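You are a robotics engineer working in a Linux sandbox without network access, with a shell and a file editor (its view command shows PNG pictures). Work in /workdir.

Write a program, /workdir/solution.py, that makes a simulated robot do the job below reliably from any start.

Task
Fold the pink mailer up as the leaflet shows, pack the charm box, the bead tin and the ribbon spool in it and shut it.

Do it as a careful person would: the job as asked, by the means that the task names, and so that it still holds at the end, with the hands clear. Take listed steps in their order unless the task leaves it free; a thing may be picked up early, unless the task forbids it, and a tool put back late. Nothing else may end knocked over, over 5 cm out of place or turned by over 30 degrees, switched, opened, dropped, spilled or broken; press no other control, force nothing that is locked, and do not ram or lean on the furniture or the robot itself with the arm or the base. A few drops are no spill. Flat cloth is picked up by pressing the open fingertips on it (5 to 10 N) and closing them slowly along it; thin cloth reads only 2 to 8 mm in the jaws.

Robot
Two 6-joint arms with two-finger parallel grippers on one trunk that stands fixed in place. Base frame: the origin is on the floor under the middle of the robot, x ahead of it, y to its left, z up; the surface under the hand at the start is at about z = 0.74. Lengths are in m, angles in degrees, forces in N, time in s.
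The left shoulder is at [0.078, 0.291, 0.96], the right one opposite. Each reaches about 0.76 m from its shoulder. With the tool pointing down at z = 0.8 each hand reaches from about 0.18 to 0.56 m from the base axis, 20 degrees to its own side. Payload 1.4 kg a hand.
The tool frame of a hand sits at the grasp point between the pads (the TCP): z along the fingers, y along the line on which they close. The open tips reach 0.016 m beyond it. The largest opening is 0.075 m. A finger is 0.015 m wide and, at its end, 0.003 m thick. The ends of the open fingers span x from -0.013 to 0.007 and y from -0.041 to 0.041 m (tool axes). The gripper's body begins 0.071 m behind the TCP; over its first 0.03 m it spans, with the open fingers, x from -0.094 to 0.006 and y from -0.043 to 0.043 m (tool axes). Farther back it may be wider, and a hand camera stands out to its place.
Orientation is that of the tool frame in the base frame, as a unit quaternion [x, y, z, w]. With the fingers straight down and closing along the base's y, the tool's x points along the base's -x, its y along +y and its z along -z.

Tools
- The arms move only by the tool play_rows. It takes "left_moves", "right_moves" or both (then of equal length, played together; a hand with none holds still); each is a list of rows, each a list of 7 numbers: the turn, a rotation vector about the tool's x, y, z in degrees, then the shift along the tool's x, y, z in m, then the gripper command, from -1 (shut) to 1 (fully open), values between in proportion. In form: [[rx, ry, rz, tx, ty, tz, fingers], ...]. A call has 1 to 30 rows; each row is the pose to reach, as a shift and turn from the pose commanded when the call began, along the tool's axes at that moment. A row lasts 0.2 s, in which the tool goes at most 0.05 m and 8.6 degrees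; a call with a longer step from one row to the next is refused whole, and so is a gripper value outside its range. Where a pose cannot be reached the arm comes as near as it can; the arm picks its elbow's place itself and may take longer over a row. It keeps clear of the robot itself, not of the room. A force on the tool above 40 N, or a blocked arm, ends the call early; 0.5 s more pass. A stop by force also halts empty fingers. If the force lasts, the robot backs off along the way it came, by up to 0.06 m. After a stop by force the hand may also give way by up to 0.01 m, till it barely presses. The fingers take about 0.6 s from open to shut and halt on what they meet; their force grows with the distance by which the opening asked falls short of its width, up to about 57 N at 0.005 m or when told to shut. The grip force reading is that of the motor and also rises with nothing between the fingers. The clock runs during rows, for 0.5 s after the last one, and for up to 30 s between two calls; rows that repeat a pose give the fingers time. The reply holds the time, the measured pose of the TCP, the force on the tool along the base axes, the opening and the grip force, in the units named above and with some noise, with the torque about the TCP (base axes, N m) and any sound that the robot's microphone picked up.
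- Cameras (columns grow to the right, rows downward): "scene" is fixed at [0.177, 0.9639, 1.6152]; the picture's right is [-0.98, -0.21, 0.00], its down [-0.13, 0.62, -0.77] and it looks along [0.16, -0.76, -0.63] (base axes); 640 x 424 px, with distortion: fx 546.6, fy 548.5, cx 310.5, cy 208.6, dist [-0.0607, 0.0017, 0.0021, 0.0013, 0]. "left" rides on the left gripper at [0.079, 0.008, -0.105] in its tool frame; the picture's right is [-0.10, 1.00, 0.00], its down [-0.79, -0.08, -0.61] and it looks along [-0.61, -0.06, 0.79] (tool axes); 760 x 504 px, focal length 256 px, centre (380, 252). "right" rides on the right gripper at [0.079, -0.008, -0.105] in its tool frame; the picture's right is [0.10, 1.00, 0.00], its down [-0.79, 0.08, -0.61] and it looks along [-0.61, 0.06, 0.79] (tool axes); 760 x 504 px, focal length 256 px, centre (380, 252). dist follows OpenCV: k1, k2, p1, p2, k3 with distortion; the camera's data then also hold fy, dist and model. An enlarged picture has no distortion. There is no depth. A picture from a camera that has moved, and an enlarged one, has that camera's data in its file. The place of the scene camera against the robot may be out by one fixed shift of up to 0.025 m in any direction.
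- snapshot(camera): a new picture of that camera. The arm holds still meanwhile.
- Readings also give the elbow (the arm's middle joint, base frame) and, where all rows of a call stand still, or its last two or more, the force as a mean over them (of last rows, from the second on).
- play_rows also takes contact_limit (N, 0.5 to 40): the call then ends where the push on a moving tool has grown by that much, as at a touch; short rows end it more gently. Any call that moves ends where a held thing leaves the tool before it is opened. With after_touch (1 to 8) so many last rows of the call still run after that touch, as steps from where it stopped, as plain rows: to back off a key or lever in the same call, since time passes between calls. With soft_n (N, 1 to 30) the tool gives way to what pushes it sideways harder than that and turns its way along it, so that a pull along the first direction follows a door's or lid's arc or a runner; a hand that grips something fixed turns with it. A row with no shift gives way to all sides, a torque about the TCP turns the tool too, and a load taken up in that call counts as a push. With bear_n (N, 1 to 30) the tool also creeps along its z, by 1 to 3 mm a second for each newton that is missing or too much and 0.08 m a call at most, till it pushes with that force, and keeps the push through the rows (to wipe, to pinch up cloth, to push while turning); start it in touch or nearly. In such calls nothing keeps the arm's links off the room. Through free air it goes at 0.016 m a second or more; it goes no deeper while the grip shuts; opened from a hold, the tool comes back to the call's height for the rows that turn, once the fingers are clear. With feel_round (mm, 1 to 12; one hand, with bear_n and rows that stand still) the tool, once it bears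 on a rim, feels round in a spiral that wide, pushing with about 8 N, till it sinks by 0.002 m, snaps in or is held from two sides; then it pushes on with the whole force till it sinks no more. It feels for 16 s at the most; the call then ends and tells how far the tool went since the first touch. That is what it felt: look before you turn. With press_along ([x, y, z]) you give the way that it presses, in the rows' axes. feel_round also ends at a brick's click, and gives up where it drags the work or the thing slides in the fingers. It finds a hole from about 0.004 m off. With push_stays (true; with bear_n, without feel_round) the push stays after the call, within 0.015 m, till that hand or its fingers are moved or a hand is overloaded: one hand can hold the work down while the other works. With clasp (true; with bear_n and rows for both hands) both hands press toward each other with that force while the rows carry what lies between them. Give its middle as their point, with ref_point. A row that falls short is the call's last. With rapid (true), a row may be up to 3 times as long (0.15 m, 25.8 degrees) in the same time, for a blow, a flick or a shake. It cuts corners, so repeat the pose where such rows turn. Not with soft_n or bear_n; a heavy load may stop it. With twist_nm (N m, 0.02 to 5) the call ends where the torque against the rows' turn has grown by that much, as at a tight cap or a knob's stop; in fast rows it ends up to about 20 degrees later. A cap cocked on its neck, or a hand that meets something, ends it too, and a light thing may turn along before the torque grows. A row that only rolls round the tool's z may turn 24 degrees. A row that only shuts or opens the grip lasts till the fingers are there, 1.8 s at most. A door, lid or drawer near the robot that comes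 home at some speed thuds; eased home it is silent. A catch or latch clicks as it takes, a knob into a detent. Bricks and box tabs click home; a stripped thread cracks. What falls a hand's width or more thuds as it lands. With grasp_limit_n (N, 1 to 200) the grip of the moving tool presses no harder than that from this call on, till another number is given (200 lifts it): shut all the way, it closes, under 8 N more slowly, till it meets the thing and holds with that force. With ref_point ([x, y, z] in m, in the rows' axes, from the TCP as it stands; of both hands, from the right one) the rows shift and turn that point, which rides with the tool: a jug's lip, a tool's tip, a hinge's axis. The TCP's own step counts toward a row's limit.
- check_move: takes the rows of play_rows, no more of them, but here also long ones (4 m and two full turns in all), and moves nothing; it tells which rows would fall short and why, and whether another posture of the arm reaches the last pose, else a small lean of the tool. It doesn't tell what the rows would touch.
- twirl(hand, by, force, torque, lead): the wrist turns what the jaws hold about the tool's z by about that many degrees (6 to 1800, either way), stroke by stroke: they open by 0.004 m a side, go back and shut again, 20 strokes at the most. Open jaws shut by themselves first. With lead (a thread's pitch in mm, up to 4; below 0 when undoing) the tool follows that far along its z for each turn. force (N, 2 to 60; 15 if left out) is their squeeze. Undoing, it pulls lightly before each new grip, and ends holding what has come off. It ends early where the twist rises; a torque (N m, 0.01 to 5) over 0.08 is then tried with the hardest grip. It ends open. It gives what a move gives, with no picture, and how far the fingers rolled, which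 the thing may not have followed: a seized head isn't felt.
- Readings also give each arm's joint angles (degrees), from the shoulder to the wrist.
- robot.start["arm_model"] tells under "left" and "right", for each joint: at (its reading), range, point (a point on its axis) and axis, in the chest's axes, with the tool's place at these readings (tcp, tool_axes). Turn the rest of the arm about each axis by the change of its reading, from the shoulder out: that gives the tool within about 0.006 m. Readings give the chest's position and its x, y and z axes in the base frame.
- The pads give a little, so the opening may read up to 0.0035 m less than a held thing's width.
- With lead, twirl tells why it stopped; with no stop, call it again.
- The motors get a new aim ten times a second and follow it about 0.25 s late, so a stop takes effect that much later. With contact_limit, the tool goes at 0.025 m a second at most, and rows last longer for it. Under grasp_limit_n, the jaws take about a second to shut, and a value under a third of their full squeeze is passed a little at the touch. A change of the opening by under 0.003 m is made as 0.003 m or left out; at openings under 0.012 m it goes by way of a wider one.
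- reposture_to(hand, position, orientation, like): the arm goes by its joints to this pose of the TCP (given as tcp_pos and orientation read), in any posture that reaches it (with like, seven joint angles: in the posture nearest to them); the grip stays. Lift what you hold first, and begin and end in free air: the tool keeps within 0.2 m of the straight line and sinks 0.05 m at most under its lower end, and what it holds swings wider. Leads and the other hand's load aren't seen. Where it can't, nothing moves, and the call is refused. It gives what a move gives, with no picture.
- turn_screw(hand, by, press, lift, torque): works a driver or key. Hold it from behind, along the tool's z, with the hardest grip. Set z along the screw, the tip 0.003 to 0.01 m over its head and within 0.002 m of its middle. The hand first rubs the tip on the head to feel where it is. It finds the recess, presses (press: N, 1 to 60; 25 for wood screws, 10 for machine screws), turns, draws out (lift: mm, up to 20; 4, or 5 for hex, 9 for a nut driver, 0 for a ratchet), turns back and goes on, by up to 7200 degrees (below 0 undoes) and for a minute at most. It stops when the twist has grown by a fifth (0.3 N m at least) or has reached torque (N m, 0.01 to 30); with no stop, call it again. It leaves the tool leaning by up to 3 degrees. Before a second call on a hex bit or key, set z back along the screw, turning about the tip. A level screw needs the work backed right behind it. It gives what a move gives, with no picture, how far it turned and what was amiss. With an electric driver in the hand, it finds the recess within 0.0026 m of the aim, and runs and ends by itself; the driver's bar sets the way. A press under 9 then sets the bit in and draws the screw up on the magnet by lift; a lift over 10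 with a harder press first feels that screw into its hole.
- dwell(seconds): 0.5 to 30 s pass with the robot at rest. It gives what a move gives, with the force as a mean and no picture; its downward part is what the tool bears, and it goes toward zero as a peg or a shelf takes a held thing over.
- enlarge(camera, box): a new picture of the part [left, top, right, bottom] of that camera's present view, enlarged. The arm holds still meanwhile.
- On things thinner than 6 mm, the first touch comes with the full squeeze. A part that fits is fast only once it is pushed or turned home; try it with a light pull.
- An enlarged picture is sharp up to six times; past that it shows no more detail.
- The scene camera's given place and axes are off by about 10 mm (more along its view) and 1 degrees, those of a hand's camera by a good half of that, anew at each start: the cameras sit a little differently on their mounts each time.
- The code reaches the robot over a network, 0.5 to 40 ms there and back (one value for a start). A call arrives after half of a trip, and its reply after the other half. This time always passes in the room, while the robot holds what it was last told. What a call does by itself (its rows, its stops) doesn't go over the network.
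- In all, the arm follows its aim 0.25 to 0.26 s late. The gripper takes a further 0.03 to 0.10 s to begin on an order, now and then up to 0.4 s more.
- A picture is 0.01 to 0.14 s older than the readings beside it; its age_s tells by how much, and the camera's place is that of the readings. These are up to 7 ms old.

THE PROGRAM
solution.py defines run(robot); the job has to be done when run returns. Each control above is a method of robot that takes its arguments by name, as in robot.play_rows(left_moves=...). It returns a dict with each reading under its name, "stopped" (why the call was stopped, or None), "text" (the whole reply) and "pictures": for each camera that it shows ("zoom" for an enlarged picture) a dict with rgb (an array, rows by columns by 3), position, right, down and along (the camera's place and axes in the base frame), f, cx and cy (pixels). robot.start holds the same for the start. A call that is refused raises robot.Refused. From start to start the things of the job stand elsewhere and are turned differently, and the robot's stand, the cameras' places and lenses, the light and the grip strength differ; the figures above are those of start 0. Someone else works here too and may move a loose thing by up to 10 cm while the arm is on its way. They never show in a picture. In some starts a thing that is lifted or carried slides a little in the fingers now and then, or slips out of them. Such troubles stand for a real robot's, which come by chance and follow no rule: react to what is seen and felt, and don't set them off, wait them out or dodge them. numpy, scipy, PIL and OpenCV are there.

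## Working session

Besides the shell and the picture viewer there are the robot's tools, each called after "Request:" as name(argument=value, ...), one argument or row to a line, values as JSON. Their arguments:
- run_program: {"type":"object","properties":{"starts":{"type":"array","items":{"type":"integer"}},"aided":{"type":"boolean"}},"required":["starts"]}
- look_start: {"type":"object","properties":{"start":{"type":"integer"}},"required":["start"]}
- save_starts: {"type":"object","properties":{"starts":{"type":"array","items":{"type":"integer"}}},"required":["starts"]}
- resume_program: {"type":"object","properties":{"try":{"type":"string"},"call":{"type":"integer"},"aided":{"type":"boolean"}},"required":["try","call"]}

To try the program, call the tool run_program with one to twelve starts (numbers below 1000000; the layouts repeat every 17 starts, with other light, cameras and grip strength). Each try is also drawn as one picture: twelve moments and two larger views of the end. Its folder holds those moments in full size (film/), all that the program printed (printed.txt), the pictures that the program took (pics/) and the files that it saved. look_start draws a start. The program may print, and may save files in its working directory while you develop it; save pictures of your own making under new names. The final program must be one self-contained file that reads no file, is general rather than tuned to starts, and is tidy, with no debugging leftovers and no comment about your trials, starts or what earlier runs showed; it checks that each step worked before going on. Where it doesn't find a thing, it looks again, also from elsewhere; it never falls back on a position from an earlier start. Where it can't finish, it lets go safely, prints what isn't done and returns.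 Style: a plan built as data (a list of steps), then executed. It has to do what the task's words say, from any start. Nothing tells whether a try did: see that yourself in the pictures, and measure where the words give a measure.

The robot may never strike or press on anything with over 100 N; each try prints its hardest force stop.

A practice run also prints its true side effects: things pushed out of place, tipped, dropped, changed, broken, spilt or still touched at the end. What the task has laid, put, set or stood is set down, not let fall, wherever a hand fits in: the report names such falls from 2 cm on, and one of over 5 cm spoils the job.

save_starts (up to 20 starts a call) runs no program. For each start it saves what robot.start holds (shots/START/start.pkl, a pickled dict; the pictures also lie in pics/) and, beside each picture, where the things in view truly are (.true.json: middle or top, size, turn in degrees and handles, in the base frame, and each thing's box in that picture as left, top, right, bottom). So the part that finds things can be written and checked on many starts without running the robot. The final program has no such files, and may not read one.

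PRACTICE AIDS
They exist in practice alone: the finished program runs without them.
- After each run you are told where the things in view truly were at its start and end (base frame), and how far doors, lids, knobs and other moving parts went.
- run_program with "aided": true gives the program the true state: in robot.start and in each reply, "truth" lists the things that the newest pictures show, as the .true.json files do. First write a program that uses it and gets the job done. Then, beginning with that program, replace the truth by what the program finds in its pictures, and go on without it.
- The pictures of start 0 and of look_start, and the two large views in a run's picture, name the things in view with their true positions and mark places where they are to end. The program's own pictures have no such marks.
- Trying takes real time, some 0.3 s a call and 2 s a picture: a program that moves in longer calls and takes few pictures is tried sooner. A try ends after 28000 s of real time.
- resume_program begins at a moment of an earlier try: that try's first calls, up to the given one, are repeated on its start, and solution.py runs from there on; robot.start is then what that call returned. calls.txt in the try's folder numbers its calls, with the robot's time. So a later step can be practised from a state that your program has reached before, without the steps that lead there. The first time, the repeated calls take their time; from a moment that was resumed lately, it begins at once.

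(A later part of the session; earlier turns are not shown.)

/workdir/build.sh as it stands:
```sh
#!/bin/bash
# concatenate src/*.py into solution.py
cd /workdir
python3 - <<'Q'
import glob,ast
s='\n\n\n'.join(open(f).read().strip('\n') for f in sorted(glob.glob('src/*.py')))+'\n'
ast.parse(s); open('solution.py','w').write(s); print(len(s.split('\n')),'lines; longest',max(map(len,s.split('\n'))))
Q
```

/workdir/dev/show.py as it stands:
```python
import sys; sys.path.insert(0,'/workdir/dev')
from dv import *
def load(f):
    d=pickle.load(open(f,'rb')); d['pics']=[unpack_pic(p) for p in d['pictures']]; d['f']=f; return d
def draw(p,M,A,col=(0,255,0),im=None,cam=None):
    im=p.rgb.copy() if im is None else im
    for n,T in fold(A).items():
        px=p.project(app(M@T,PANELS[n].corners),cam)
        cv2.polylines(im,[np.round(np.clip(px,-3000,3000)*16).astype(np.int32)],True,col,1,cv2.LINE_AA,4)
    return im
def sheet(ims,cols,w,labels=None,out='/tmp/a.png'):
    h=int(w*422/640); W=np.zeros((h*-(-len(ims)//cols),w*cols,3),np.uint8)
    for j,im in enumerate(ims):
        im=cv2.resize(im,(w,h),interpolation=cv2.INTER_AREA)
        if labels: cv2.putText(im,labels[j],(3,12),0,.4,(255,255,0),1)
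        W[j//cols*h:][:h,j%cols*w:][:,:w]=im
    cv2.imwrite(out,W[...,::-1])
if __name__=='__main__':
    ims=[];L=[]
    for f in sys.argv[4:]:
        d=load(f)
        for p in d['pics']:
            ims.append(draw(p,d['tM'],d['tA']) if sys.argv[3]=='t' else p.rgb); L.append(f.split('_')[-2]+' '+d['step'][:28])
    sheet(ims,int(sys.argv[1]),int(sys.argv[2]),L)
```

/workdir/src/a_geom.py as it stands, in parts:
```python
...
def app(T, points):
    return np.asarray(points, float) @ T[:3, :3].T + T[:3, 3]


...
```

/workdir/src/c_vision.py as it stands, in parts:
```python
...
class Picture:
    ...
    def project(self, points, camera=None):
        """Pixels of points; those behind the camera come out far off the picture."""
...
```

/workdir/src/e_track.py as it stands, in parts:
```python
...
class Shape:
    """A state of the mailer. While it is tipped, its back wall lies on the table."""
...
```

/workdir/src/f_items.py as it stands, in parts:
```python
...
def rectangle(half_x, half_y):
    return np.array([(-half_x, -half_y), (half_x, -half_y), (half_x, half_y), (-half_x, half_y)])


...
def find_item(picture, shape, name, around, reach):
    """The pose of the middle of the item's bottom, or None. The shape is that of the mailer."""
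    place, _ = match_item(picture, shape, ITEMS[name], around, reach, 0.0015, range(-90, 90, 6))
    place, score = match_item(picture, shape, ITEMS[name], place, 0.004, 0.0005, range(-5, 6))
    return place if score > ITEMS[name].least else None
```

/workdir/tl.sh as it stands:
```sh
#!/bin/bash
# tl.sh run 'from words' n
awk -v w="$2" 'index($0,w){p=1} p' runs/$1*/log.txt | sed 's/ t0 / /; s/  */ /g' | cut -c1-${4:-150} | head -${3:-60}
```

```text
truly, at the end (base frame, m): pink mailer middle [0.47, -0.096, 0.742], turned -104.0 degrees; pink mailer left wall top middle [0.491, -0.008, 0.804], turned to 94.9 degrees (shut 90.0, open 0.0); pink mailer right wall top middle [0.449, -0.184, 0.805], turned to 81.2 degrees (shut 90.0, open 0.0); pink mailer left front ear middle [0.459, -0.001, 0.772], turned to 89.5 degrees (shut 90.0, open 0.0); pink mailer left lid wing middle [0.49, -0.016, 0.779], turned to 88.0 degrees (shut 90.0, open 0.0); pink mailer left outer wall middle [0.492, -0.005, 0.773], turned to 89.6 degrees (shut 90.0, open 0.0); pink mailer right lid wing middle [0.451, -0.176, 0.779], turned to 89.0 degrees (shut 90.0, open 0.0); pink mailer left inner wall middle [0.491, -0.012, 0.773], turned to 85.4 degrees (shut 90.0, open 0.0); pink mailer right outer wall middle [0.448, -0.187, 0.773], turned to 89.6 degrees (shut 90.0, open 0.0); pink mailer right inner wall middle [0.45, -0.18, 0.775], turned to 98.1 degrees (shut 90.0, open 0.0); pink mailer right front ear middle [0.417, -0.176, 0.772], turned to 89.5 degrees (shut 90.0, open 0.0); pink mailer lid middle [0.47, -0.096, 0.802], turned to 91.2 degrees (shut 90.0, open 0.0); pink mailer front wall middle [0.412, -0.082, 0.773], turned to 89.2 degrees (shut 90.0, open 0.0); pink mailer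 tuck flap middle [0.415, -0.083, 0.772], turned to 88.4 degrees (shut 90.0, open 0.0); order tray middle [0.36, 0.162, 0.744], turned -88.0 degrees; pink mailer back wall middle [0.527, -0.11, 0.773], turned to 91.1 degrees (shut 90.0, open 0.0)
truly, parts that move: pink mailer back wall turns from 90 (shut) to 0 (open) degrees: -0 at the start, -0 to 144.5 on the way, 91.1 at the end; pink mailer left outer wall turns from 90 (shut) to 0 (open) degrees: -0 at the start, -0 to 90.7 on the way, 89.6 at the end; pink mailer left back ear turns from 90 (shut) to 0 (open) degrees: 0 at the start, -18.8 to 169.6 on the way, 89.6 at the end; pink mailer front wall turns from 90 (shut) to 0 (open) degrees: 0 at the start, -0.8 to 146.5 on the way, 89.2 at the end; pink mailer left wall top turns from 90 (shut) to 0 (open) degrees: 0 at the start, 0 to 99 on the way, 94.9 at the end; pink mailer left front ear turns from 90 (shut) to 0 (open) degrees: -0 at the start, -23.7 to 171.8 on the way, 89.5 at the end; pink mailer left inner wall turns from 90 (shut) to 0 (open) degrees: 0 at the start, 0 to 100.4 on the way, 85.4 at the end; pink mailer lid turns from 90 (shut) to 0 (open) degrees: -0 at the start, -43.9 to 91.2 on the way, 91.2 at the end
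The mailer is folded, packed and shut.

start 134: the program ran to its end; ended at 857 s after 935 calls; force stops 0; side effects: none; picture: runs/104_start134/film.png
truly, at the start (base frame, m): pink mailer middle [0.35, -0.231, 0.741], turned -85.0 degrees; charm box middle [0.353, 0.071, 0.752], turned -70.0 degrees; pink mailer inside top [0.354, -0.231, 0.743], turned -85.0 degrees; bead tin middle [0.44, 0.096, 0.752], turned -84.0 degrees; ribbon spool middle [0.526, 0.121, 0.752], turned -59.0 degrees; order tray middle [0.44, 0.096, 0.744], turned -74.0 degrees; pink mailer left inner wall middle [0.332, -0.038, 0.741], turned to 0.0 degrees (shut 90.0, open 0.0); pink mailer front wall middle [0.26, -0.24, 0.741], turned to 0.0 degrees (shut 90.0, open 0.0); pink mailer left front ear middle [0.251, -0.124, 0.741], turned to -0.0 degrees (shut 90.0, open 0.0); pink mailer left wall top middle [0.335, -0.072, 0.741], turned to 0.0 degrees (shut 90.0, open 0.0); pink mailer left outer wall middle [0.339, -0.107, 0.741], turned to -0.0 degrees (shut 90.0, open 0.0); pink mailer back wall middle [0.44, -0.223, 0.741], turned to -0.0 degrees (shut 90.0, open 0.0); pink mailer left back ear middle [0.428, -0.108, 0.741], turned to 0.0 degrees (shut 90.0, open 0.0); pink mailer right front ear middle [0.272, -0.355, 0.741], turned to -0.0 degrees (shut 90.0, open 0.0); pink mailer right outer wall middle [0.361, -0.356, 0.741], turned to -0.0 degrees (shut 90.0, open 0.0); pink mailer right wall top middle [0.365, -0.391, 0.741], turned to 0.0 degrees (shut 90.0, open 0.0)
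truly, at the end (base frame, m): pink mailer middle [0.478, -0.091, 0.742], turned -102.0 degrees; pink mailer right wall top middle [0.46, -0.179, 0.805], turned to 80.9 degrees (shut 90.0, open 0.0); pink mailer left wall top middle [0.496, -0.002, 0.804], turned to 94.9 degrees (shut 90.0, open 0.0); pink mailer right lid wing middle [0.462, -0.171, 0.779], turned to 89.0 degrees (shut 90.0, open 0.0); pink mailer right outer wall middle [0.459, -0.182, 0.773], turned to 89.6 degrees (shut 90.0, open 0.0); pink mailer right inner wall middle [0.46, -0.175, 0.775], turned to 98.4 degrees (shut 90.0, open 0.0); pink mailer right front ear middle [0.427, -0.172, 0.772], turned to 89.5 degrees (shut 90.0, open 0.0); pink mailer left front ear middle [0.464, 0.004, 0.772], turned to 89.5 degrees (shut 90.0, open 0.0); pink mailer left lid wing middle [0.495, -0.01, 0.779], turned to 88.0 degrees (shut 90.0, open 0.0); pink mailer left outer wall middle [0.497, 0.001, 0.773], turned to 89.6 degrees (shut 90.0, open 0.0); pink mailer left inner wall middle [0.496, -0.006, 0.773], turned to 85.4 degrees (shut 90.0, open 0.0); pink mailer lid middle [0.478, -0.091, 0.802], turned to 91.1 degrees (shut 90.0, open 0.0); order tray middle [0.436, 0.097, 0.744], turned -75.0 degrees; pink mailer front wall middle [0.42, -0.079, 0.773], turned to 89.2 degrees (shut 90.0, open 0.0); pink mailer tuck flap middle [0.423, -0.079, 0.772], turned to 88.5 degrees (shut 90.0, open 0.0); pink mailer back wall middle [0.535, -0.103, 0.773], turned to 91.2 degrees (shut 90.0, open 0.0)
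truly, parts that move: pink mailer left inner wall turns from 90 (shut) to 0 (open) degrees: 0 at the start, 0 to 109.6 on the way, 85.4 at the end; pink mailer front wall turns from 90 (shut) to 0 (open) degrees: 0 at the start, -0.6 to 146.2 on the way, 89.2 at the end; pink mailer left front ear turns from 90 (shut) to 0 (open) degrees: -0 at the start, -22.8 to 167.5 on the way, 89.5 at the end; pink mailer left wall top turns from 90 (shut) to 0 (open) degrees: 0 at the start, 0 to 99 on the way, 94.9 at the end; pink mailer left outer wall turns from 90 (shut) to 0 (open) degrees: -0 at the start, -0 to 90.7 on the way, 89.6 at the end; pink mailer back wall turns from 90 (shut) to 0 (open) degrees: -0 at the start, -0 to 143.7 on the way, 91.2 at the end; pink mailer left back ear turns from 90 (shut) to 0 (open) degrees: 0 at the start, -16.9 to 172 on the way, 89.5 at the end; pink mailer right front ear turns from 90 (shut) to 0 (open) degrees: -0 at the start, -22.8 to 172 on the way, 89.5 at the end
The mailer is folded, packed and shut.

start 135: the program ran to its end; ended at 881 s after 982 calls; force stops 0; side effects: none; picture: runs/104_start135/film.png
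truly, at the start (base frame, m): pink mailer middle [0.284, -0.196, 0.741], turned -107.0 degrees; charm box middle [0.266, 0.149, 0.752], turned -83.0 degrees; pink mailer inside top [0.288, -0.197, 0.743], turned -107.0 degrees; bead tin middle [0.355, 0.154, 0.752], turned -97.0 degrees; ribbon spool middle [0.445, 0.158, 0.752], turned -72.0 degrees; pink mailer back wall middle [0.371, -0.223, 0.741], turned to -0.0 degrees (shut 90.0, open 0.0); pink mailer left back ear middle [0.404, -0.111, 0.741], turned to 0.0 degrees (shut 90.0, open 0.0); pink mailer left outer wall middle [0.321, -0.077, 0.741], turned to -0.0 degrees (shut 90.0, open 0.0); pink mailer left wall top middle [0.331, -0.043, 0.741], turned to 0.0 degrees (shut 90.0, open 0.0); pink mailer left lid wing middle [0.487, -0.148, 0.741], turned to 0.0 degrees (shut 90.0, open 0.0); pink mailer lid middle [0.456, -0.248, 0.741], turned to -0.0 degrees (shut 90.0, open 0.0); pink mailer left inner wall middle [0.341, -0.01, 0.741], turned to 0.0 degrees (shut 90.0, open 0.0); pink mailer left front ear middle [0.233, -0.059, 0.741], turned to -0.0 degrees (shut 90.0, open 0.0); pink mailer front wall middle [0.198, -0.17, 0.741], turned to 0.0 degrees (shut 90.0, open 0.0); pink mailer right back ear middle [0.336, -0.333, 0.741], turned to 0.0 degrees (shut 90.0, open 0.0); order tray middle [0.355, 0.154, 0.744], turned -87.0 degrees
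truly, at the end (base frame, m): pink mailer middle [0.463, -0.092, 0.741], turned -107.0 degrees; pink mailer left wall top middle [0.489, -0.006, 0.804], turned to 94.1 degrees (shut 90.0, open 0.0); pink mailer right wall top middle [0.436, -0.178, 0.805], turned to 80.6 degrees (shut 90.0, open 0.0); pink mailer left front ear middle [0.457, 0.004, 0.772], turned to 89.5 degrees (shut 90.0, open 0.0); pink mailer left lid wing middle [0.487, -0.014, 0.779], turned to 89.0 degrees (shut 90.0, open 0.0); pink mailer left outer wall middle [0.49, -0.003, 0.773], turned to 89.6 degrees (shut 90.0, open 0.0); pink mailer left inner wall middle [0.488, -0.01, 0.773], turned to 85.2 degrees (shut 90.0, open 0.0); pink mailer right lid wing middle [0.439, -0.171, 0.779], turned to 89.0 degrees (shut 90.0, open 0.0); pink mailer right outer wall middle [0.435, -0.182, 0.773], turned to 89.6 degrees (shut 90.0, open 0.0); pink mailer right inner wall middle [0.437, -0.175, 0.775], turned to 98.6 degrees (shut 90.0, open 0.0); pink mailer lid middle [0.463, -0.092, 0.802], turned to 91.1 degrees (shut 90.0, open 0.0); pink mailer front wall middle [0.406, -0.075, 0.773], turned to 89.2 degrees (shut 90.0, open 0.0); pink mailer tuck flap middle [0.409, -0.076, 0.772], turned to 88.5 degrees (shut 90.0, open 0.0); order tray middle [0.355, 0.154, 0.744], turned -87.0 degrees; pink mailer back wall middle [0.518, -0.109, 0.773], turned to 91.2 degrees (shut 90.0, open 0.0); heart block middle [0.46, -0.585, 0.756], turned -82.0 degrees
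truly, parts that move: pink mailer back wall turns from 90 (shut) to 0 (open) degrees: -0 at the start, -0 to 144.9 on the way, 91.2 at the end; pink mailer left back ear turns from 90 (shut) to 0 (open) degrees: 0 at the start, -19.7 to 169.6 on the way, 89.5 at the end; pink mailer left outer wall turns from 90 (shut) to 0 (open) degrees: -0 at the start, -0 to 90.7 on the way, 89.6 at the end; pink mailer left wall top turns from 90 (shut) to 0 (open) degrees: 0 at the start, 0 to 98.9 on the way, 94.1 at the end; pink mailer left lid wing turns from 90 (shut) to 0 (open) degrees: 0 at the start, -1.9 to 92.8 on the way, 89 at the end; pink mailer lid turns from 90 (shut) to 0 (open) degrees: -0 at the start, -43.6 to 91.1 on the way, 91.1 at the end; pink mailer left inner wall turns from 90 (shut) to 0 (open) degrees: 0 at the start, 0 to 100 on the way, 85.2 at the end; pink mailer left front ear turns from 90 (shut) to 0 (open) degrees: -0 at the start, -23 to 170.2 on the way, 89.5 at the end
The mailer is folded, packed and shut.

start 137: the program ran to its end; ended at 879 s after 936 calls; force stops 0; side effects: none; picture: runs/104_start137/film.png
truly, at the start (base frame, m): pink mailer middle [0.409, -0.252, 0.741], turned -63.0 degrees; charm box middle [0.377, 0.102, 0.752], turned -81.0 degrees; pink mailer inside top [0.412, -0.25, 0.743], turned -63.0 degrees; bead tin middle [0.466, 0.11, 0.752], turned -95.0 degrees; ribbon spool middle [0.556, 0.118, 0.752], turned -70.0 degrees; pink mailer left front ear middle [0.276, -0.189, 0.741], turned to -0.0 degrees (shut 90.0, open 0.0); pink mailer left outer wall middle [0.352, -0.14, 0.741], turned to -0.0 degrees (shut 90.0, open 0.0); pink mailer left wall top middle [0.336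, -0.109, 0.741], turned to 0.0 degrees (shut 90.0, open 0.0); pink mailer left inner wall middle [0.321, -0.079, 0.741], turned to 0.0 degrees (shut 90.0, open 0.0); pink mailer front wall middle [0.328, -0.293, 0.741], turned to 0.0 degrees (shut 90.0, open 0.0); pink mailer left back ear middle [0.436, -0.108, 0.741], turned to 0.0 degrees (shut 90.0, open 0.0); pink mailer back wall middle [0.489, -0.211, 0.741], turned to -0.0 degrees (shut 90.0, open 0.0); pink mailer right front ear middle [0.382, -0.396, 0.741], turned to -0.0 degrees (shut 90.0, open 0.0); pink mailer left lid wing middle [0.522, -0.077, 0.741], turned to 0.0 degrees (shut 90.0, open 0.0); pink mailer right outer wall middle [0.465, -0.363, 0.741], turned to -0.0 degrees (shut 90.0, open 0.0); pink mailer lid middle [0.569, -0.171, 0.741], turned to -0.0 degrees (shut 90.0, open 0.0)
truly, at the end (base frame, m): pink mailer middle [0.464, -0.092, 0.742], turned -107.0 degrees; pink mailer right wall top middle [0.437, -0.178, 0.805], turned to 83.5 degrees (shut 90.0, open 0.0); pink mailer left wall top middle [0.491, -0.006, 0.804], turned to 94.9 degrees (shut 90.0, open 0.0); pink mailer left front ear middle [0.459, 0.004, 0.772], turned to 89.5 degrees (shut 90.0, open 0.0); pink mailer right lid wing middle [0.44, -0.17, 0.779], turned to 89.0 degrees (shut 90.0, open 0.0); pink mailer left lid wing middle [0.489, -0.013, 0.779], turned to 88.1 degrees (shut 90.0, open 0.0); pink mailer right outer wall middle [0.436, -0.181, 0.773], turned to 89.6 degrees (shut 90.0, open 0.0); pink mailer right inner wall middle [0.438, -0.174, 0.774], turned to 95.8 degrees (shut 90.0, open 0.0); pink mailer left outer wall middle [0.492, -0.002, 0.773], turned to 89.6 degrees (shut 90.0, open 0.0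); pink mailer left inner wall middle [0.49, -0.009, 0.773], turned to 85.3 degrees (shut 90.0, open 0.0); pink mailer right front ear middle [0.405, -0.168, 0.772], turned to 89.5 degrees (shut 90.0, open 0.0); pink mailer lid middle [0.464, -0.092, 0.802], turned to 91.1 degrees (shut 90.0, open 0.0); order tray middle [0.466, 0.11, 0.744], turned -85.0 degrees; pink mailer front wall middle [0.407, -0.074, 0.773], turned to 89.2 degrees (shut 90.0, open 0.0); pink mailer tuck flap middle [0.41, -0.075, 0.772], turned to 88.5 degrees (shut 90.0, open 0.0); pink mailer back wall middle [0.52, -0.109, 0.773], turned to 91.2 degrees (shut 90.0, open 0.0)
truly, parts that move: pink mailer left front ear turns from 90 (shut) to 0 (open) degrees: -0 at the start, -23.5 to 170.4 on the way, 89.5 at the end; pink mailer left outer wall turns from 90 (shut) to 0 (open) degrees: -0 at the start, -0 to 90.7 on the way, 89.6 at the end; pink mailer left wall top turns from 90 (shut) to 0 (open) degrees: 0 at the start, 0 to 99 on the way, 94.9 at the end; pink mailer left inner wall turns from 90 (shut) to 0 (open) degrees: 0 at the start, 0 to 100.4 on the way, 85.3 at the end; pink mailer front wall turns from 90 (shut) to 0 (open) degrees: 0 at the start, -0.6 to 146.4 on the way, 89.2 at the end; pink mailer left back ear turns from 90 (shut) to 0 (open) degrees: 0 at the start, -21.3 to 170.9 on the way, 89.5 at the end; pink mailer back wall turns from 90 (shut) to 0 (open) degrees: -0 at the start, -0 to 145.5 on the way, 91.2 at the end; pink mailer right front ear turns from 90 (shut) to 0 (open) degrees: -0 at the start, -23.5 to 172 on the way, 89.5 at the end
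The mailer is folded, packed and shut.

start 138: the program ran to its end; ended at 853 s after 930 calls; force stops 0; side effects: none; picture: runs/104_start138/film.png
truly, at the start (base frame, m): pink mailer middle [0.325, -0.088, 0.741], turned -122.0 degrees; charm box middle [0.464, 0.179, 0.752], turned 81.0 degrees; pink mailer inside top [0.329, -0.09, 0.743], turned -122.0 degrees; bead tin middle [0.376, 0.199, 0.752], turned 67.0 degrees; ribbon spool middle [0.289, 0.22, 0.752], turned 92.0 degrees; pink mailer front wall middle [0.249, -0.041, 0.741], turned to 0.0 degrees (shut 90.0, open 0.0); pink mailer left front ear middle [0.311, 0.057, 0.741], turned to -0.0 degrees (shut 90.0, open 0.0); pink mailer right front ear middle [0.188, -0.14, 0.741], turned to -0.0 degrees (shut 90.0, open 0.0); order tray middle [0.376, 0.199, 0.744], turned 77.0 degrees; pink mailer left outer wall middle [0.391, 0.018, 0.741], turned to -0.0 degrees (shut 90.0, open 0.0); pink mailer right outer wall middle [0.259, -0.194, 0.741], turned to -0.0 degrees (shut 90.0, open 0.0); pink mailer back wall middle [0.402, -0.136, 0.741], turned to -0.0 degrees (shut 90.0, open 0.0); pink mailer left wall top middle [0.41, 0.047, 0.741], turned to 0.0 degrees (shut 90.0, open 0.0); pink mailer right wall top middle [0.24, -0.224, 0.741], turned to 0.0 degrees (shut 90.0, open 0.0); pink mailer left inner wall middle [0.428, 0.076, 0.741], turned to 0.0 degrees (shut 90.0, open 0.0); pink mailer left back ear middle [0.462, -0.037, 0.741], turned to 0.0 degrees (shut 90.0, open 0.0)
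truly, at the end (base frame, m): pink mailer middle [0.454, -0.092, 0.742], turned -105.0 degrees; charm box middle [0.439, -0.141, 0.751], turned -13.0 degrees; pink mailer left wall top middle [0.478, -0.005, 0.804], turned to 94.8 degrees (shut 90.0, open 0.0); pink mailer right wall top middle [0.43, -0.179, 0.805], turned to 82.9 degrees (shut 90.0, open 0.0); pink mailer left front ear middle [0.446, 0.003, 0.772], turned to 89.5 degrees (shut 90.0, open 0.0); pink mailer left lid wing middle [0.476, -0.013, 0.779], turned to 88.1 degrees (shut 90.0, open 0.0); pink mailer left outer wall middle [0.478, -0.002, 0.773], turned to 89.6 degrees (shut 90.0, open 0.0); pink mailer left inner wall middle [0.477, -0.008, 0.773], turned to 85.4 degrees (shut 90.0, open 0.0); pink mailer right lid wing middle [0.432, -0.172, 0.779], turned to 89.0 degrees (shut 90.0, open 0.0); pink mailer right outer wall middle [0.429, -0.182, 0.773], turned to 89.6 degrees (shut 90.0, open 0.0); pink mailer lid middle [0.454, -0.092, 0.802], turned to 91.1 degrees (shut 90.0, open 0.0); pink mailer right inner wall middle [0.431, -0.176, 0.774], turned to 96.4 degrees (shut 90.0, open 0.0); pink mailer front wall middle [0.396, -0.076, 0.773], turned to 89.2 degrees (shut 90.0, open 0.0); pink mailer tuck flap middle [0.399, -0.077, 0.772], turned to 88.5 degrees (shut 90.0, open 0.0); pink mailer back wall middle [0.51, -0.108, 0.773], turned to 91.2 degrees (shut 90.0, open 0.0); order tray middle [0.376, 0.199, 0.744], turned 77.0 degrees
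truly, parts that move: pink mailer front wall turns from 90 (shut) to 0 (open) degrees: 0 at the start, -0.4 to 146.3 on the way, 89.2 at the end; pink mailer left front ear turns from 90 (shut) to 0 (open) degrees: -0 at the start, -23.1 to 172 on the way, 89.5 at the end; pink mailer right front ear turns from 90 (shut) to 0 (open) degrees: -0 at the start, -23.1 to 172 on the way, 89.5 at the end; pink mailer left outer wall turns from 90 (shut) to 0 (open) degrees: -0 at the start, -0 to 90.7 on the way, 89.6 at the end; pink mailer right outer wall turns from 90 (shut) to 0 (open) degrees: -0 at the start, -0 to 90.7 on the way, 89.6 at the end; pink mailer back wall turns from 90 (shut) to 0 (open) degrees: -0 at the start, -0 to 146.3 on the way, 91.2 at the end; pink mailer left wall top turns from 90 (shut) to 0 (open) degrees: 0 at the start, 0 to 99 on the way, 94.8 at the end; pink mailer right wall top turns from 90 (shut) to 0 (open) degrees: 0 at the start, 0 to 99 on the way, 82.9 at the end
The mailer is folded, packed and shut.

start 139: the program ran to its end; ended at 897 s after 947 calls; force stops 0; side effects: none; picture: runs/104_start139/film.png
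truly, at the start (base frame, m): pink mailer middle [0.344, -0.135, 0.741], turned -83.0 degrees; charm box middle [0.335, 0.172, 0.752], turned -99.0 degrees; pink mailer inside top [0.348, -0.134, 0.743], turned -83.0 degrees; bead tin middle [0.422, 0.152, 0.752], turned -113.0 degrees; ribbon spool middle [0.51, 0.132, 0.752], turned -88.0 degrees; pink mailer left inner wall middle [0.321, 0.058, 0.741], turned to 0.0 degrees (shut 90.0, open 0.0); pink mailer front wall middle [0.255, -0.146, 0.741], turned to 0.0 degrees (shut 90.0, open 0.0); order tray middle [0.422, 0.152, 0.744], turned -103.0 degrees; pink mailer left wall top middle [0.325, 0.024, 0.741], turned to 0.0 degrees (shut 90.0, open 0.0); pink mailer right front ear middle [0.27, -0.261, 0.741], turned to -0.0 degrees (shut 90.0, open 0.0); pink mailer right outer wall middle [0.36, -0.259, 0.741], turned to -0.0 degrees (shut 90.0, open 0.0); pink mailer left front ear middle [0.242, -0.03, 0.741], turned to -0.0 degrees (shut 90.0, open 0.0); pink mailer back wall middle [0.434, -0.123, 0.741], turned to -0.0 degrees (shut 90.0, open 0.0); pink mailer left outer wall middle [0.329, -0.01, 0.741], turned to -0.0 degrees (shut 90.0, open 0.0); pink mailer right wall top middle [0.364, -0.293, 0.741], turned to 0.0 degrees (shut 90.0, open 0.0); pink mailer right back ear middle [0.447, -0.239, 0.741], turned to 0.0 degrees (shut 90.0, open 0.0)
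truly, at the end (base frame, m): pink mailer middle [0.469, -0.085, 0.741], turned -102.0 degrees; pink mailer left wall top middle [0.488, 0.003, 0.804], turned to 94.1 degrees (shut 90.0, open 0.0); pink mailer right wall top middle [0.451, -0.173, 0.805], turned to 81.7 degrees (shut 90.0, open 0.0); pink mailer left lid wing middle [0.487, -0.004, 0.779], turned to 89.0 degrees (shut 90.0, open 0.0); pink mailer left front ear middle [0.455, 0.01, 0.772], turned to 89.5 degrees (shut 90.0, open 0.0); pink mailer left outer wall middle [0.489, 0.007, 0.773], turned to 89.6 degrees (shut 90.0, open 0.0); pink mailer left inner wall middle [0.487, 0.0, 0.773], turned to 85.3 degrees (shut 90.0, open 0.0); pink mailer right lid wing middle [0.453, -0.166, 0.779], turned to 89.0 degrees (shut 90.0, open 0.0); pink mailer right outer wall middle [0.45, -0.176, 0.773], turned to 89.6 degrees (shut 90.0, open 0.0); pink mailer right inner wall middle [0.452, -0.169, 0.774], turned to 97.6 degrees (shut 90.0, open 0.0); pink mailer lid middle [0.47, -0.085, 0.802], turned to 91.1 degrees (shut 90.0, open 0.0); pink mailer right front ear middle [0.419, -0.166, 0.772], turned to 89.5 degrees (shut 90.0, open 0.0); order tray middle [0.422, 0.152, 0.744], turned -103.0 degrees; pink mailer front wall middle [0.411, -0.073, 0.773], turned to 89.2 degrees (shut 90.0, open 0.0); pink mailer tuck flap middle [0.414, -0.073, 0.772], turned to 88.5 degrees (shut 90.0, open 0.0); pink mailer back wall middle [0.527, -0.097, 0.773], turned to 91.2 degrees (shut 90.0, open 0.0)
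truly, parts that move: pink mailer left inner wall turns from 90 (shut) to 0 (open) degrees: 0 at the start, 0 to 100.2 on the way, 85.3 at the end; pink mailer front wall turns from 90 (shut) to 0 (open) degrees: 0 at the start, -0.5 to 146.5 on the way, 89.2 at the end; pink mailer left wall top turns from 90 (shut) to 0 (open) degrees: 0 at the start, -0.1 to 99 on the way, 94.1 at the end; pink mailer right front ear turns from 90 (shut) to 0 (open) degrees: -0 at the start, -23.5 to 172 on the way, 89.5 at the end; pink mailer right outer wall turns from 90 (shut) to 0 (open) degrees: -0 at the start, -0 to 90.8 on the way, 89.6 at the end; pink mailer left front ear turns from 90 (shut) to 0 (open) degrees: -0 at the start, -23.5 to 170.3 on the way, 89.5 at the end; pink mailer back wall turns from 90 (shut) to 0 (open) degrees: -0 at the start, -0 to 144.1 on the way, 91.2 at the end; pink mailer left outer wall turns from 90 (shut) to 0 (open) degrees: -0 at the start, -0 to 90.7 on the way, 89.6 at the end
The mailer is folded, packed and shut.

start 141: the program ran to its end; ended at 878 s after 943 calls; force stops 0; side effects: none; picture: runs/104_start141/film.png
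truly, at the start (base frame, m): pink mailer middle [0.421, -0.225, 0.741], turned -114.0 degrees; charm box middle [0.601, 0.13, 0.752], turned 104.0 degrees; pink mailer inside top [0.425, -0.227, 0.743], turned -114.0 degrees; bead tin middle [0.512, 0.115, 0.752], turned 90.0 degrees; ribbon spool middle [0.423, 0.099, 0.752], turned 115.0 degrees; pink mailer front wall middle [0.338, -0.189, 0.741], turned to 0.0 degrees (shut 90.0, open 0.0); pink mailer left front ear middle [0.386, -0.083, 0.741], turned to -0.0 degrees (shut 90.0, open 0.0); pink mailer right front ear middle [0.293, -0.296, 0.741], turned to -0.0 degrees (shut 90.0, open 0.0); pink mailer left outer wall middle [0.471, -0.111, 0.741], turned to -0.0 degrees (shut 90.0, open 0.0); pink mailer right outer wall middle [0.371, -0.34, 0.741], turned to -0.0 degrees (shut 90.0, open 0.0); pink mailer back wall middle [0.504, -0.262, 0.741], turned to -0.0 degrees (shut 90.0, open 0.0); pink mailer left wall top middle [0.485, -0.079, 0.741], turned to 0.0 degrees (shut 90.0, open 0.0); pink mailer right wall top middle [0.357, -0.372, 0.741], turned to 0.0 degrees (shut 90.0, open 0.0); pink mailer left back ear middle [0.549, -0.155, 0.741], turned to 0.0 degrees (shut 90.0, open 0.0); pink mailer left inner wall middle [0.499, -0.048, 0.741], turned to 0.0 degrees (shut 90.0, open 0.0); pink mailer right back ear middle [0.456, -0.368, 0.741], turned to 0.0 degrees (shut 90.0, open 0.0)
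truly, at the end (base frame, m): pink mailer middle [0.47, -0.1, 0.742], turned -101.0 degrees; charm box middle [0.459, -0.147, 0.751], turned -9.0 degrees; pink mailer left wall top middle [0.486, -0.011, 0.804], turned to 94.8 degrees (shut 90.0, open 0.0); pink mailer right wall top middle [0.453, -0.188, 0.805], turned to 81.9 degrees (shut 90.0, open 0.0); pink mailer left lid wing middle [0.486, -0.018, 0.779], turned to 88.0 degrees (shut 90.0, open 0.0); pink mailer left front ear middle [0.454, -0.005, 0.772], turned to 89.5 degrees (shut 90.0, open 0.0); pink mailer left outer wall middle [0.487, -0.008, 0.773], turned to 89.6 degrees (shut 90.0, open 0.0); pink mailer left inner wall middle [0.486, -0.014, 0.773], turned to 85.4 degrees (shut 90.0, open 0.0); pink mailer right lid wing middle [0.455, -0.181, 0.779], turned to 89.0 degrees (shut 90.0, open 0.0); pink mailer lid middle [0.47, -0.1, 0.802], turned to 91.1 degrees (shut 90.0, open 0.0); pink mailer right outer wall middle [0.453, -0.192, 0.773], turned to 89.6 degrees (shut 90.0, open 0.0); pink mailer right inner wall middle [0.454, -0.185, 0.774], turned to 97.4 degrees (shut 90.0, open 0.0); pink mailer right front ear middle [0.421, -0.182, 0.772], turned to 89.5 degrees (shut 90.0, open 0.0); order tray middle [0.512, 0.115, 0.744], turned 100.0 degrees; pink mailer front wall middle [0.412, -0.089, 0.773], turned to 89.2 degrees (shut 90.0, open 0.0); pink mailer tuck flap middle [0.414, -0.089, 0.772], turned to 88.5 degrees (shut 90.0, open 0.0)
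truly, parts that move: pink mailer front wall turns from 90 (shut) to 0 (open) degrees: 0 at the start, -0.4 to 146.8 on the way, 89.2 at the end; pink mailer left front ear turns from 90 (shut) to 0 (open) degrees: -0 at the start, -24.3 to 172 on the way, 89.5 at the end; pink mailer right front ear turns from 90 (shut) to 0 (open) degrees: -0 at the start, -24.3 to 172 on the way, 89.5 at the end; pink mailer left outer wall turns from 90 (shut) to 0 (open) degrees: -0 at the start, -0 to 90.7 on the way, 89.6 at the end; pink mailer right outer wall turns from 90 (shut) to 0 (open) degrees: -0 at the start, -0 to 90.7 on the way, 89.6 at the end; pink mailer back wall turns from 90 (shut) to 0 (open) degrees: -0 at the start, -0 to 144.7 on the way, 91.2 at the end; pink mailer left wall top turns from 90 (shut) to 0 (open) degrees: 0 at the start, 0 to 99 on the way, 94.8 at the end; pink mailer right wall top turns from 90 (shut) to 0 (open) degrees: 0 at the start, 0 to 98.9 on the way, 81.9 at the end
The mailer is folded, packed and shut.
```

```bash
cd /workdir; ./build.sh; wc -l solution.py; cp solution.py old/solution_104.py; rm -rf old/src_104; cp -r src old/src_104; for r in runs/104_*; do echo "## $r strokes $(grep -c 'stroke:' $r/log.txt)"; grep -E "^== .*#[2-9]|Trouble|CRASH|Could" $r/log.txt | grep -v "slide the blank" | cut -c1-150; grep -E "inbox" $r/log.txt | tail -3 | awk '{printf "%s %s %s | ", $1,$2,$3; for(i=1;i<=NF;i++) if($i=="tilt") {printf "tilt %s %s %s %s %s ; ", $(i+1),$(i+3),$(i+4),$(i+5),$(i+6)}} END{print ""}'; done
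```

```text
2090 lines; longest 120
2089 solution.py
## runs/104_start123 strokes 16
== pack the ribbon spool #2 call 740 t=746
ribbon spool q0.94 | tilt 0 [-2 -45 3] err ; charm box q0.73 | tilt 0 [-6 53 3] err ; bead tin q0.96 | tilt 0 [0 2 4] err ; 
## runs/104_start131 strokes 8
ribbon spool q0.97 | tilt 0 [-2 49 3] err ; charm box q0.90 | tilt 0 [-4 -49 3] err ; bead tin q0.96 | tilt 0 [-0 -2 4] err ; 
## runs/104_start132 strokes 8
ribbon spool q0.93 | tilt 0 [-2 -48 3] err ; charm box q0.84 | tilt 0 [-4 52 3] err ; bead tin q0.92 | tilt 0 [6 -1 4] err ; 
## runs/104_start133 strokes 12
ribbon spool q0.96 | tilt 0 [0 -46 3] err ; charm box q0.88 | tilt 0 [-3 51 3] err ; bead tin q0.93 | tilt 0 [-3 5 4] err ; 
## runs/104_start134 strokes 12
ribbon spool q0.97 | tilt 0 [-1 -54 3] err ; charm box q0.88 | tilt 0 [-4 53 3] err ; bead tin q0.90 | tilt 0 [-2 5 4] err ; 
## runs/104_start135 strokes 16
== pack the charm box #2 call 651 t=621
ribbon spool q0.97 | tilt 0 [-3 -49 3] err ; charm box q0.86 | tilt 0 [-1 50 3] err ; bead tin q0.95 | tilt 0 [-2 4 4] err ; 
## runs/104_start136 strokes 8
== pack the charm box #2 call 633 t=620
ribbon spool q0.95 | tilt 0 [-1 -46 3] err ; charm box q0.87 | tilt 0 [2 52 3] err ; bead tin q0.97 | tilt 0 [4 3 4] err ; 
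## runs/104_start137 strokes 8
ribbon spool q0.96 | tilt 0 [2 45 3] err ; charm box q0.84 | tilt 0 [-2 -51 3] err ; bead tin q0.94 | tilt 0 [0 -4 4] err ; 
## runs/104_start138 strokes 8
ribbon spool q0.95 | tilt 0 [0 45 3] err ; charm box q0.85 | tilt 0 [-1 -49 3] err ; bead tin q0.92 | tilt 0 [1 -4 4] err ; 
## runs/104_start139 strokes 16
ribbon spool q0.95 | tilt 0 [-2 -47 3] err ; charm box q0.89 | tilt 0 [-4 55 3] err ; bead tin q0.98 | tilt 0 [5 3 4] err ; 
## runs/104_start140 strokes 20
== pack the ribbon spool #2 call 742 t=710
ribbon spool q0.97 | tilt 0 [-1 -48 3] err ; charm box q0.74 | tilt 0 [-4 51 3] err ; bead tin q0.94 | tilt 0 [-1 5 4] err ; 
## runs/104_start141 strokes 16
ribbon spool q0.96 | tilt 0 [-2 50 3] err ; charm box q0.81 | tilt 0 [-4 -48 3] err ; bead tin q0.92 | tilt 0 [-4 -3 4] err ; 
```

```bash
cd /workdir; grep -h "held " runs/104_*/log.txt | sed 's/  */ /g' | sort -k2,3 -s | cut -c1-110; grep -h "put_in:17[4-5]" runs/104_*/log.txt | head; grep -n "in_box(landing - " src/i_pack.py
```

```text
 ! 452 stopped in row 3 (right hand): the held thing left the tool; the commanded pose is now the measured one
 ! 452 stopped in row 3 (right hand): the held thing left the tool; the commanded pose is now the measured one
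 ! 452 stopped in row 3 (right hand): the held thing left the tool; the commanded pose is now the measured one
 ! 454 stopped in row 2 (right hand): the held thing left the tool; the commanded pose is now the measured one
 ! 454 stopped in row 3 (right hand): the held thing left the tool; the commanded pose is now the measured one
 ! 456 stopped in row 2 (right hand): the held thing left the tool; the commanded pose is now the measured one
 ! 456 stopped in row 3 (right hand): the held thing left the tool; the commanded pose is now the measured one
 ! 456 stopped in row 3 (right hand): the held thing left the tool; the commanded pose is now the measured one
 ! 458 stopped in row 2 (right hand): the held thing left the tool; the commanded pose is now the measured one
 ! 458 stopped in row 3 (right hand): the held thing left the tool; the commanded pose is now the measured one
 ! 458 stopped in row 2 (right hand): the held thing left the tool; the commanded pose is now the measured one
 ! 460 stopped in row 5 (right hand): the held thing left the tool; the commanded pose is now the measured one
 ! 460 stopped in row 2 (right hand): the held thing left the tool; the commanded pose is now the measured one
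 ! 460 stopped in row 4 (right hand): the held thing left the tool; the commanded pose is now the measured one
 ! 462 stopped in row 2 (right hand): the held thing left the tool; the commanded pose is now the measured one
 ! 462 stopped in row 3 (right hand): the held thing left the tool; the commanded pose is now the measured one
 ! 462 stopped in row 3 (right hand): the held thing left the tool; the commanded pose is now the measured one
 ! 464 stopped in row 3 (right hand): the held thing left the tool; the commanded pose is now the measured one
 ! 467 stopped in row 3 (right hand): the held thing left the tool; the commanded pose is now the measured one
 ! 468 stopped in row 2 (right hand): the held thing left the tool; the commanded pose is now the measured one
 ! 469 stopped in row 3 (right hand): the held thing left the tool; the commanded pose is now the measured one
 ! 472 stopped in row 3 (right hand): the held thing left the tool; the commanded pose is now the measured one
 ! 473 stopped in row 3 (right hand): the held thing left the tool; the commanded pose is now the measured one
 ! 475 stopped in row 3 (right hand): the held thing left the tool; the commanded pose is now the measured one
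 ! 478 stopped in row 4 (right hand): the held thing left the tool; the commanded pose is now the measured one
 ! 536 stopped in row 3 (left hand): the held thing left the tool; the commanded pose is now the measured one
 ! 536 stopped in row 3 (left hand): the held thing left the tool; the commanded pose is now the measured one
 ! 538 stopped in row 3 (left hand): the held thing left the tool; the commanded pose is now the measured one
 ! 538 stopped in row 3 (left hand): the held thing left the tool; the commanded pose is now the measured one
 ! 540 stopped in row 3 (left hand): the held thing left the tool; the commanded pose is now the measured one
 ! 540 stopped in row 3 (left hand): the held thing left the tool; the commanded pose is now the measured one
 ! 540 stopped in row 3 (left hand): the held thing left the tool; the commanded pose is now the measured one
 ! 542 stopped in row 3 (left hand): the held thing left the tool; the commanded pose is now the measured one
 ! 544 stopped in row 2 (left hand): the held thing left the tool; the commanded pose is now the measured one
 ! 546 stopped in row 3 (left hand): the held thing left the tool; the commanded pose is now the measured one
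 ! 546 stopped in row 2 (left hand): the held thing left the tool; the commanded pose is now the measured one
 ! 546 stopped in row 3 (left hand): the held thing left the tool; the commanded pose is now the measured one
 ! 548 stopped in row 5 (left hand): the held thing left the tool; the commanded pose is now the measured one
 ! 551 stopped in row 3 (left hand): the held thing left the tool; the commanded pose is now the measured one
 ! 553 stopped in row 3 (left hand): the held thing left the tool; the commanded pose is now the measured one
 ! 556 stopped in row 4 (left hand): the held thing left the tool; the commanded pose is now the measured one
 ! 557 stopped in row 3 (left hand): the held thing left the tool; the commanded pose is now the measured one
 ! 558 stopped in row 2 (left hand): the held thing left the tool; the commanded pose is now the measured one
 ! 559 stopped in row 2 (left hand): the held thing left the tool; the commanded pose is now the measured one
 ! 564 stopped in row 3 (left hand): the held thing left the tool; the commanded pose is now the measured one
 ! 565 stopped in row 4 (left hand): the held thing left the tool; the commanded pose is now the measured one
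 ! 572 stopped in row 3 (left hand): the held thing left the tool; the commanded pose is now the measured one
 held bead tin G [-4.8 0 3] q0.73 NONE true [-2.8 0.6 -0.8] tilt 1
 held bead tin G [-1.8 0 3.7] q0.79 [1 0.5 0] true [-0.8 0.5 0] tilt 0
 held bead tin G [-1.8 0 6.1] q0.43 NONE true [1.1 0.7 -0.2] tilt 0
 held bead tin G [-1.3 0 5.5] q0.84 [3.5 0 0] true [1.3 1.5 0.5] tilt 1
 held bead tin G [-1.5 0 5] q0.72 NONE true [-0.4 1.8 -0.9] tilt 0
 held bead tin G [-1.2 0 3.3] q0.80 [1.5 0 0] true [0.2 0.1 0.2] tilt 1
 held bead tin G [-2.3 0 4.8] q0.80 [3 -0.5 0] true [0.6 1.1 0.1] tilt 1
 held bead tin G [-1.1 0 4.9] q0.73 NONE true [-2.6 1 -0.2] tilt 1
 held bead tin G [-3.3 0 4.8] q0.71 NONE true [-0.4 0.8 0.3] tilt 0
 held bead tin G [-1.8 0 5.9] q0.91 [2.5 -0.5 -0] true [-0.2 0.8 0] tilt 1
 held bead tin G [-5.3 0 1.3] q0.82 [-1.5 -0.5 0] true [-4.3 1 0.5] tilt 1
 held bead tin G [-2.7 0 5.3] q0.81 [1 -0.5 0] true [-0.4 -0.8 0.1] tilt 0
 held charm box G [-1.5 0 4.4] q0.79 [-1 -1.5 0] true [-2.3 0.4 0.3] tilt 0
 held charm box G [-1.3 0 3.1] q0.84 [0.5 1 0] true [0.7 -0.1 -0.8] tilt 0
 held charm box G [-3.2 0 5.6] q0.85 [2 0.5 0] true [0.7 1.7 -0.7] tilt 1
 held charm box G [0.3 0 6.5] q0.81 [-0 -0.5 0] true [-0.1 2.7 -0.2] tilt 0
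 held charm box G [-1 0 3.2] q0.79 [-0 1 0] true [-0.7 0.8 -0.4] tilt 0
 held charm box G [-0.8 0 5.6] q0.83 [18 -0 0] true [0.6 1.1 -0.9] tilt 1
 held charm box G [-0.1 0 5.8] q0.82 [0.5 0.5 0] true [-1.3 0 -0.1] tilt 0
 held charm box G [-2.5 0 5.5] q0.77 [12.3 0.4 0] true [0.7 2.2 0.3] tilt 1
 held charm box G [-1 0 5] q0.76 [-0 -2.5 -0] true [-0.9 0.9 0.3] tilt 0
 held charm box G [-0.9 0 5] q0.80 [-0.5 2.5 0] true [-2.2 0.7 -0.2] tilt 1
 held charm box G [0.3 0 5.6] q0.80 [1 -1.5 0] true [-0 1.2 0.9] tilt 0
 held charm box G [-2 0 5.3] q0.79 [2 -1 0] true [-0.1 0.5 0.6] tilt 1
 held charm box G [-3 0 4.5] q0.82 [-0.5 0 0] true [-2.9 0.4 0.1] tilt 1
 held charm box G [0.2 0 2.2] q0.55 NONE true [-1.8 -1 -0.2] tilt 1
 held ribbon spool G [1.3 0 5.9] q0.93 [-2 -0 0] true [-2.9 0.2 -0.9] tilt 1
 held ribbon spool G [-0.8 0 1.7] q0.94 [-0.5 -0.5 0] true [-2.3 0.3 1.1] tilt 1
 held ribbon spool G [-1.3 0 6.2] q0.86 [0 0 0] true [-0.9 0.4 0.3] tilt 0
 held ribbon spool G [0.2 0 5.7] q0.91 [0.5 0 0] true [-1.4 1.5 0.4] tilt 0
 held ribbon spool G [0.6 0 5.4] q0.82 [-6 0.5 0] true [-0.6 0.8 -3] tilt 3
 held ribbon spool G [-0.6 0 3.1] q0.89 [0.5 0 0] true [-0.9 0.5 -0.1] tilt 1
 held ribbon spool G [-1.8 0 2.9] q0.78 [1 -0.5 -0] true [-0.3 1.2 1.1] tilt 1
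 held ribbon spool G [-0.9 0 4] q0.87 [-1.5 0 0] true [-2.2 1 -0.8] tilt 1
 held ribbon spool G [-2.8 0 5.2] q0.87 [-1.5 0 0] true [-0.5 1.3 -2] tilt 3
 held ribbon spool G [-3 0 6] q0.70 NONE true [-1.7 0.5 -0.2] tilt 0
 held ribbon spool G [-5.3 0 2.8] q0.87 [-1.5 -0.5 0] true [-4.5 0.1 -0.3] tilt 0
 held ribbon spool G [-1 0 5] q0.89 [-1 0 0] true [-2.2 -0.3 -0.2] tilt 0
175:            self.go("left", [self.in_box(landing - 0.009 * self.end, h) @ G for h in (0.012, 0.004)], **gently)
```

```bash
cd /workdir; export OMP_NUM_THREADS=1; for r in 135 136; do ./tl.sh 104_start$r '== pack the charm box #1' 40 120 | awk '/== pack the bead/{exit} {print}' | grep -vE "take:|set_down:18[6-9]"; done; cat > /tmp/v.py <<'P'
import sys; sys.path.insert(0,'/workdir/dev')
from show import *
ims=[];L=[]
for r in (135,136,132):
    f=sorted(glob.glob(f'/workdir/runs/104_start{r}/data_*_held.pkl'))[0]; d=load(f); p=d['pics'][0]
    P=find_item(p,Shape(d['M'],d['angles']),d['name'],d['around'],.015); im=p.rgb.copy()
    for T,c in ((d['around'],(0,255,0)),(P,(0,255,255))):
        px=p.project(app(T,np.c_[rectangle(.022,.028),[.017]*4])); cv2.polylines(im,[np.round(px*16).astype(np.int32)],True,c,1,cv2.LINE_AA,4)
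    ims.append(im[150:430,170:590]); L.append(str(r))
sheet(ims,3,520,L)
P
python3 /tmp/v.py
```

```text
== pack the charm box #1 call 603 t=583
605 pack:112 r[57 -348 204] e[1 -2 1] f[0.3 -0.4 0.5] w40.2 |1,1,0 
607 look_for:66 l[-59 195 246] e[1 0 1] f[-0.1 0 1.2] w74.9 |1,1,0 
 charm box q0.95 (0.267,0.145,6.5) true tilt 0 inbox [-104 176 4] err [1 -1 0]
 bead tin q0.99 (0.356,0.149,-1.5) true tilt 0 inbox [-17 199 4] err [1 -1 0]
 ribbon spool q0.97 (0.447,0.153,-1.5) true tilt 0 inbox [70 221 4] err [1 -1 0]
610 pack:118 l[-103 177 61] e[1 0 0] f[-0 -0.1 -0.3] w74.9 |1,1,-0 
 charm box q0.90 (0.267,0.145,6.5) true tilt 0 inbox [-104 176 4] err [1 -1 0]
624 bear:158 l[-21 203 83] e[0 -2 1] f[-0.4 -0.7 2.4] w54.6 |1,1,-0 
627 bear:158 l[0 33 86] e[-1 -2 1] f[-0.2 -0.2 0.8] w54.6 |1,1,-0 
 held charm box G [-0.8 0 5.6] q0.83 [18 -0 0] true [0.6 1.1 -0.9] tilt 1
630 put_in:171 l[-1 68 58] e[-1 1 1] f[-0.2 -0 0.5] w54.6 |1,3,-1 
632 put_in:172 l[-2 69 32] e[1 0 2] f[-0.1 -0.1 0.8] w54.6 |1,5,-0 
634 put_in:173 l[-1 69 12] e[0 0 1] f[-0.1 -0 0.5] w54.6 |1,5,-0 
636 put_in:176 l[-1 69 12] e[0 0 1] f[0 -0 0.1] w54.6 |1,5,-0 
644 set_down:190 l[-1 57 92] e[0 -2 1] f[-0.1 -0.1 0.3] w61.6 |1,5,-1 
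646 put_in:178 l[-8 -2 121] e[-1 -1 -2] f[-0.1 0 0.1] w61.6 |1,5,-1 
 seen (0.330,-0.046,-12.7) LID=-21 q0.97 0s ERR -1.4,-2.6,-0.1 
 charm box q0.85 (0.340,0.015,-102.7) [-3 62] true tilt 0 inbox [-3 63 3] err [-2 -3 0]
 seen (0.331,-0.045,-12.5) LID=-21 q0.97 0s ERR -0.5,-1.8,-0.1 
== pack the charm box #2 call 651 t=621
653 pack:112 r[59 -349 205] e[2 -1 0] f[0.3 -0.1 0.4] w40.2 |1,2,0 
655 look_for:66 l[-6 -3 119] e[-3 -1 0] f[-0.2 -0.1 0.7] w74.5 |1,2,-0 
 charm box q0.87 (0.342,0.016,77.3) [-2 62] true tilt 0 inbox [-3 63 3] err [-0 -2 0]
 bead tin q0.59 NONE true tilt 0 inbox [-19 195 4]
 ribbon spool q0.12 NONE true tilt 0 inbox [68 218 4]
658 pack:118 l[-6 -4 119] e[-3 0 0] f[-0.1 -0.1 0.2] w74.5 |1,2,-0 
 charm box q0.87 (0.340,0.016,-102.7) [-4 62] true tilt 0 inbox [-3 63 3] err [-2 -2 0]
661 pack:127 l[-2 61 94] e[0 1 1] f[0.1 -0.1 -0.4] w64.0 |0,1,0 
== pack the charm box #1 call 585 t=580
587 pack:112 r[59 -348 204] e[0 -2 1] f[0 -0.8 2.9] w40.0 |1,1,-0 
589 look_for:66 l[-62 257 251] e[0 -1 1] f[0.1 -0.3 0.7] w74.8 |1,1,-0 
 charm box q0.95 (0.274,0.215,7.5) true tilt 0 inbox [-109 236 4] err [-1 -1 0]
 bead tin q0.99 (0.362,0.221,-1.5) true tilt 0 inbox [-22 262 4] err [-2 -0 0]
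 ribbon spool q0.96 (0.452,0.228,-1.5) true tilt 0 inbox [63 288 4] err [-1 -0 0]
592 pack:118 l[-107 239 61] e[0 -2 0] f[-0.4 -0.5 -1.4] w74.8 |1,1,-0 
 charm box q0.83 (0.273,0.214,8.5) true tilt 0 inbox [-108 237 4] err [-1 -1 0]
604 bear:158 l[-21 222 83] e[0 -2 1] f[-0.2 -0.7 1.9] w54.5 |1,1,-0 
607 bear:158 l[-1 36 87] e[0 -4 0] f[-0.1 -0.6 1.8] w54.5 |1,1,-0 
 held charm box G [-2.5 0 5.5] q0.77 [12.3 0.4 0] true [0.7 2.2 0.3] tilt 1
610 put_in:171 l[-1 63 57] e[0 1 1] f[-0.2 -0.1 1] w54.5 |1,1,-0 
612 put_in:172 l[-3 66 32] e[1 -1 1] f[0.1 -0.4 1.2] w54.5 |1,1,-0 
614 put_in:172 l[-1 64 33] e[2 0 1] f[0.1 -0.4 1.2] w54.5 |1,1,-0 
616 put_in:173 l[-1 64 12] e[1 0 0] f[-0.4 -0.2 1.8] w54.5 |1,1,-0 
618 put_in:176 l[-2 65 12] e[1 0 1] f[-0.2 -0.1 1.3] w54.5 |1,1,-0 
626 set_down:190 l[-1 57 91] e[-1 -2 2] f[-0 -0.2 0.8] w61.5 |1,1,-0 
628 put_in:178 l[-7 -6 126] e[0 -2 -2] f[0.1 -0.1 -0.3] w61.5 |1,1,-1 
 seen (0.327,-0.041,-12.0) LID=-22 q0.96 0s ERR -2.4,-2.4,0.7 
 charm box q0.81 (0.337,0.021,-102.0) [-3 62] true tilt 0 inbox [-4 63 3] err [-3 -2 0]
 seen (0.329,-0.040,-12.1) LID=-23 q0.97 0s ERR -0.7,-1.1,0.2 
== pack the charm box #2 call 633 t=620
635 pack:112 r[59 -347 203] e[1 -3 2] f[-0.2 -1.2 3.3] w40.0 |1,1,-0 
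637 look_for:66 l[-7 -8 125] e[0 0 0] f[-0.1 0.3 -0] w74.5 |1,1,-0 
 charm box q0.88 (0.338,0.022,77.5) [-4 62] true tilt 0 inbox [-4 63 3] err [-2 -1 0]
 bead tin q0.57 NONE true tilt 0 inbox [-23 262 4]
 ribbon spool q0.12 NONE true tilt 0 inbox [62 288 4]
640 pack:118 l[-7 -8 124] e[-1 1 0] f[-0.2 0.3 0.2] w74.5 |1,1,-0 
 charm box q0.87 (0.339,0.022,-101.5) [-3 62] true tilt 0 inbox [-4 63 3] err [-1 -1 0]
643 pack:127 l[-4 61 94] e[0 1 1] f[-0.3 0.2 0.7] w65.5 |1,1,-0 
```

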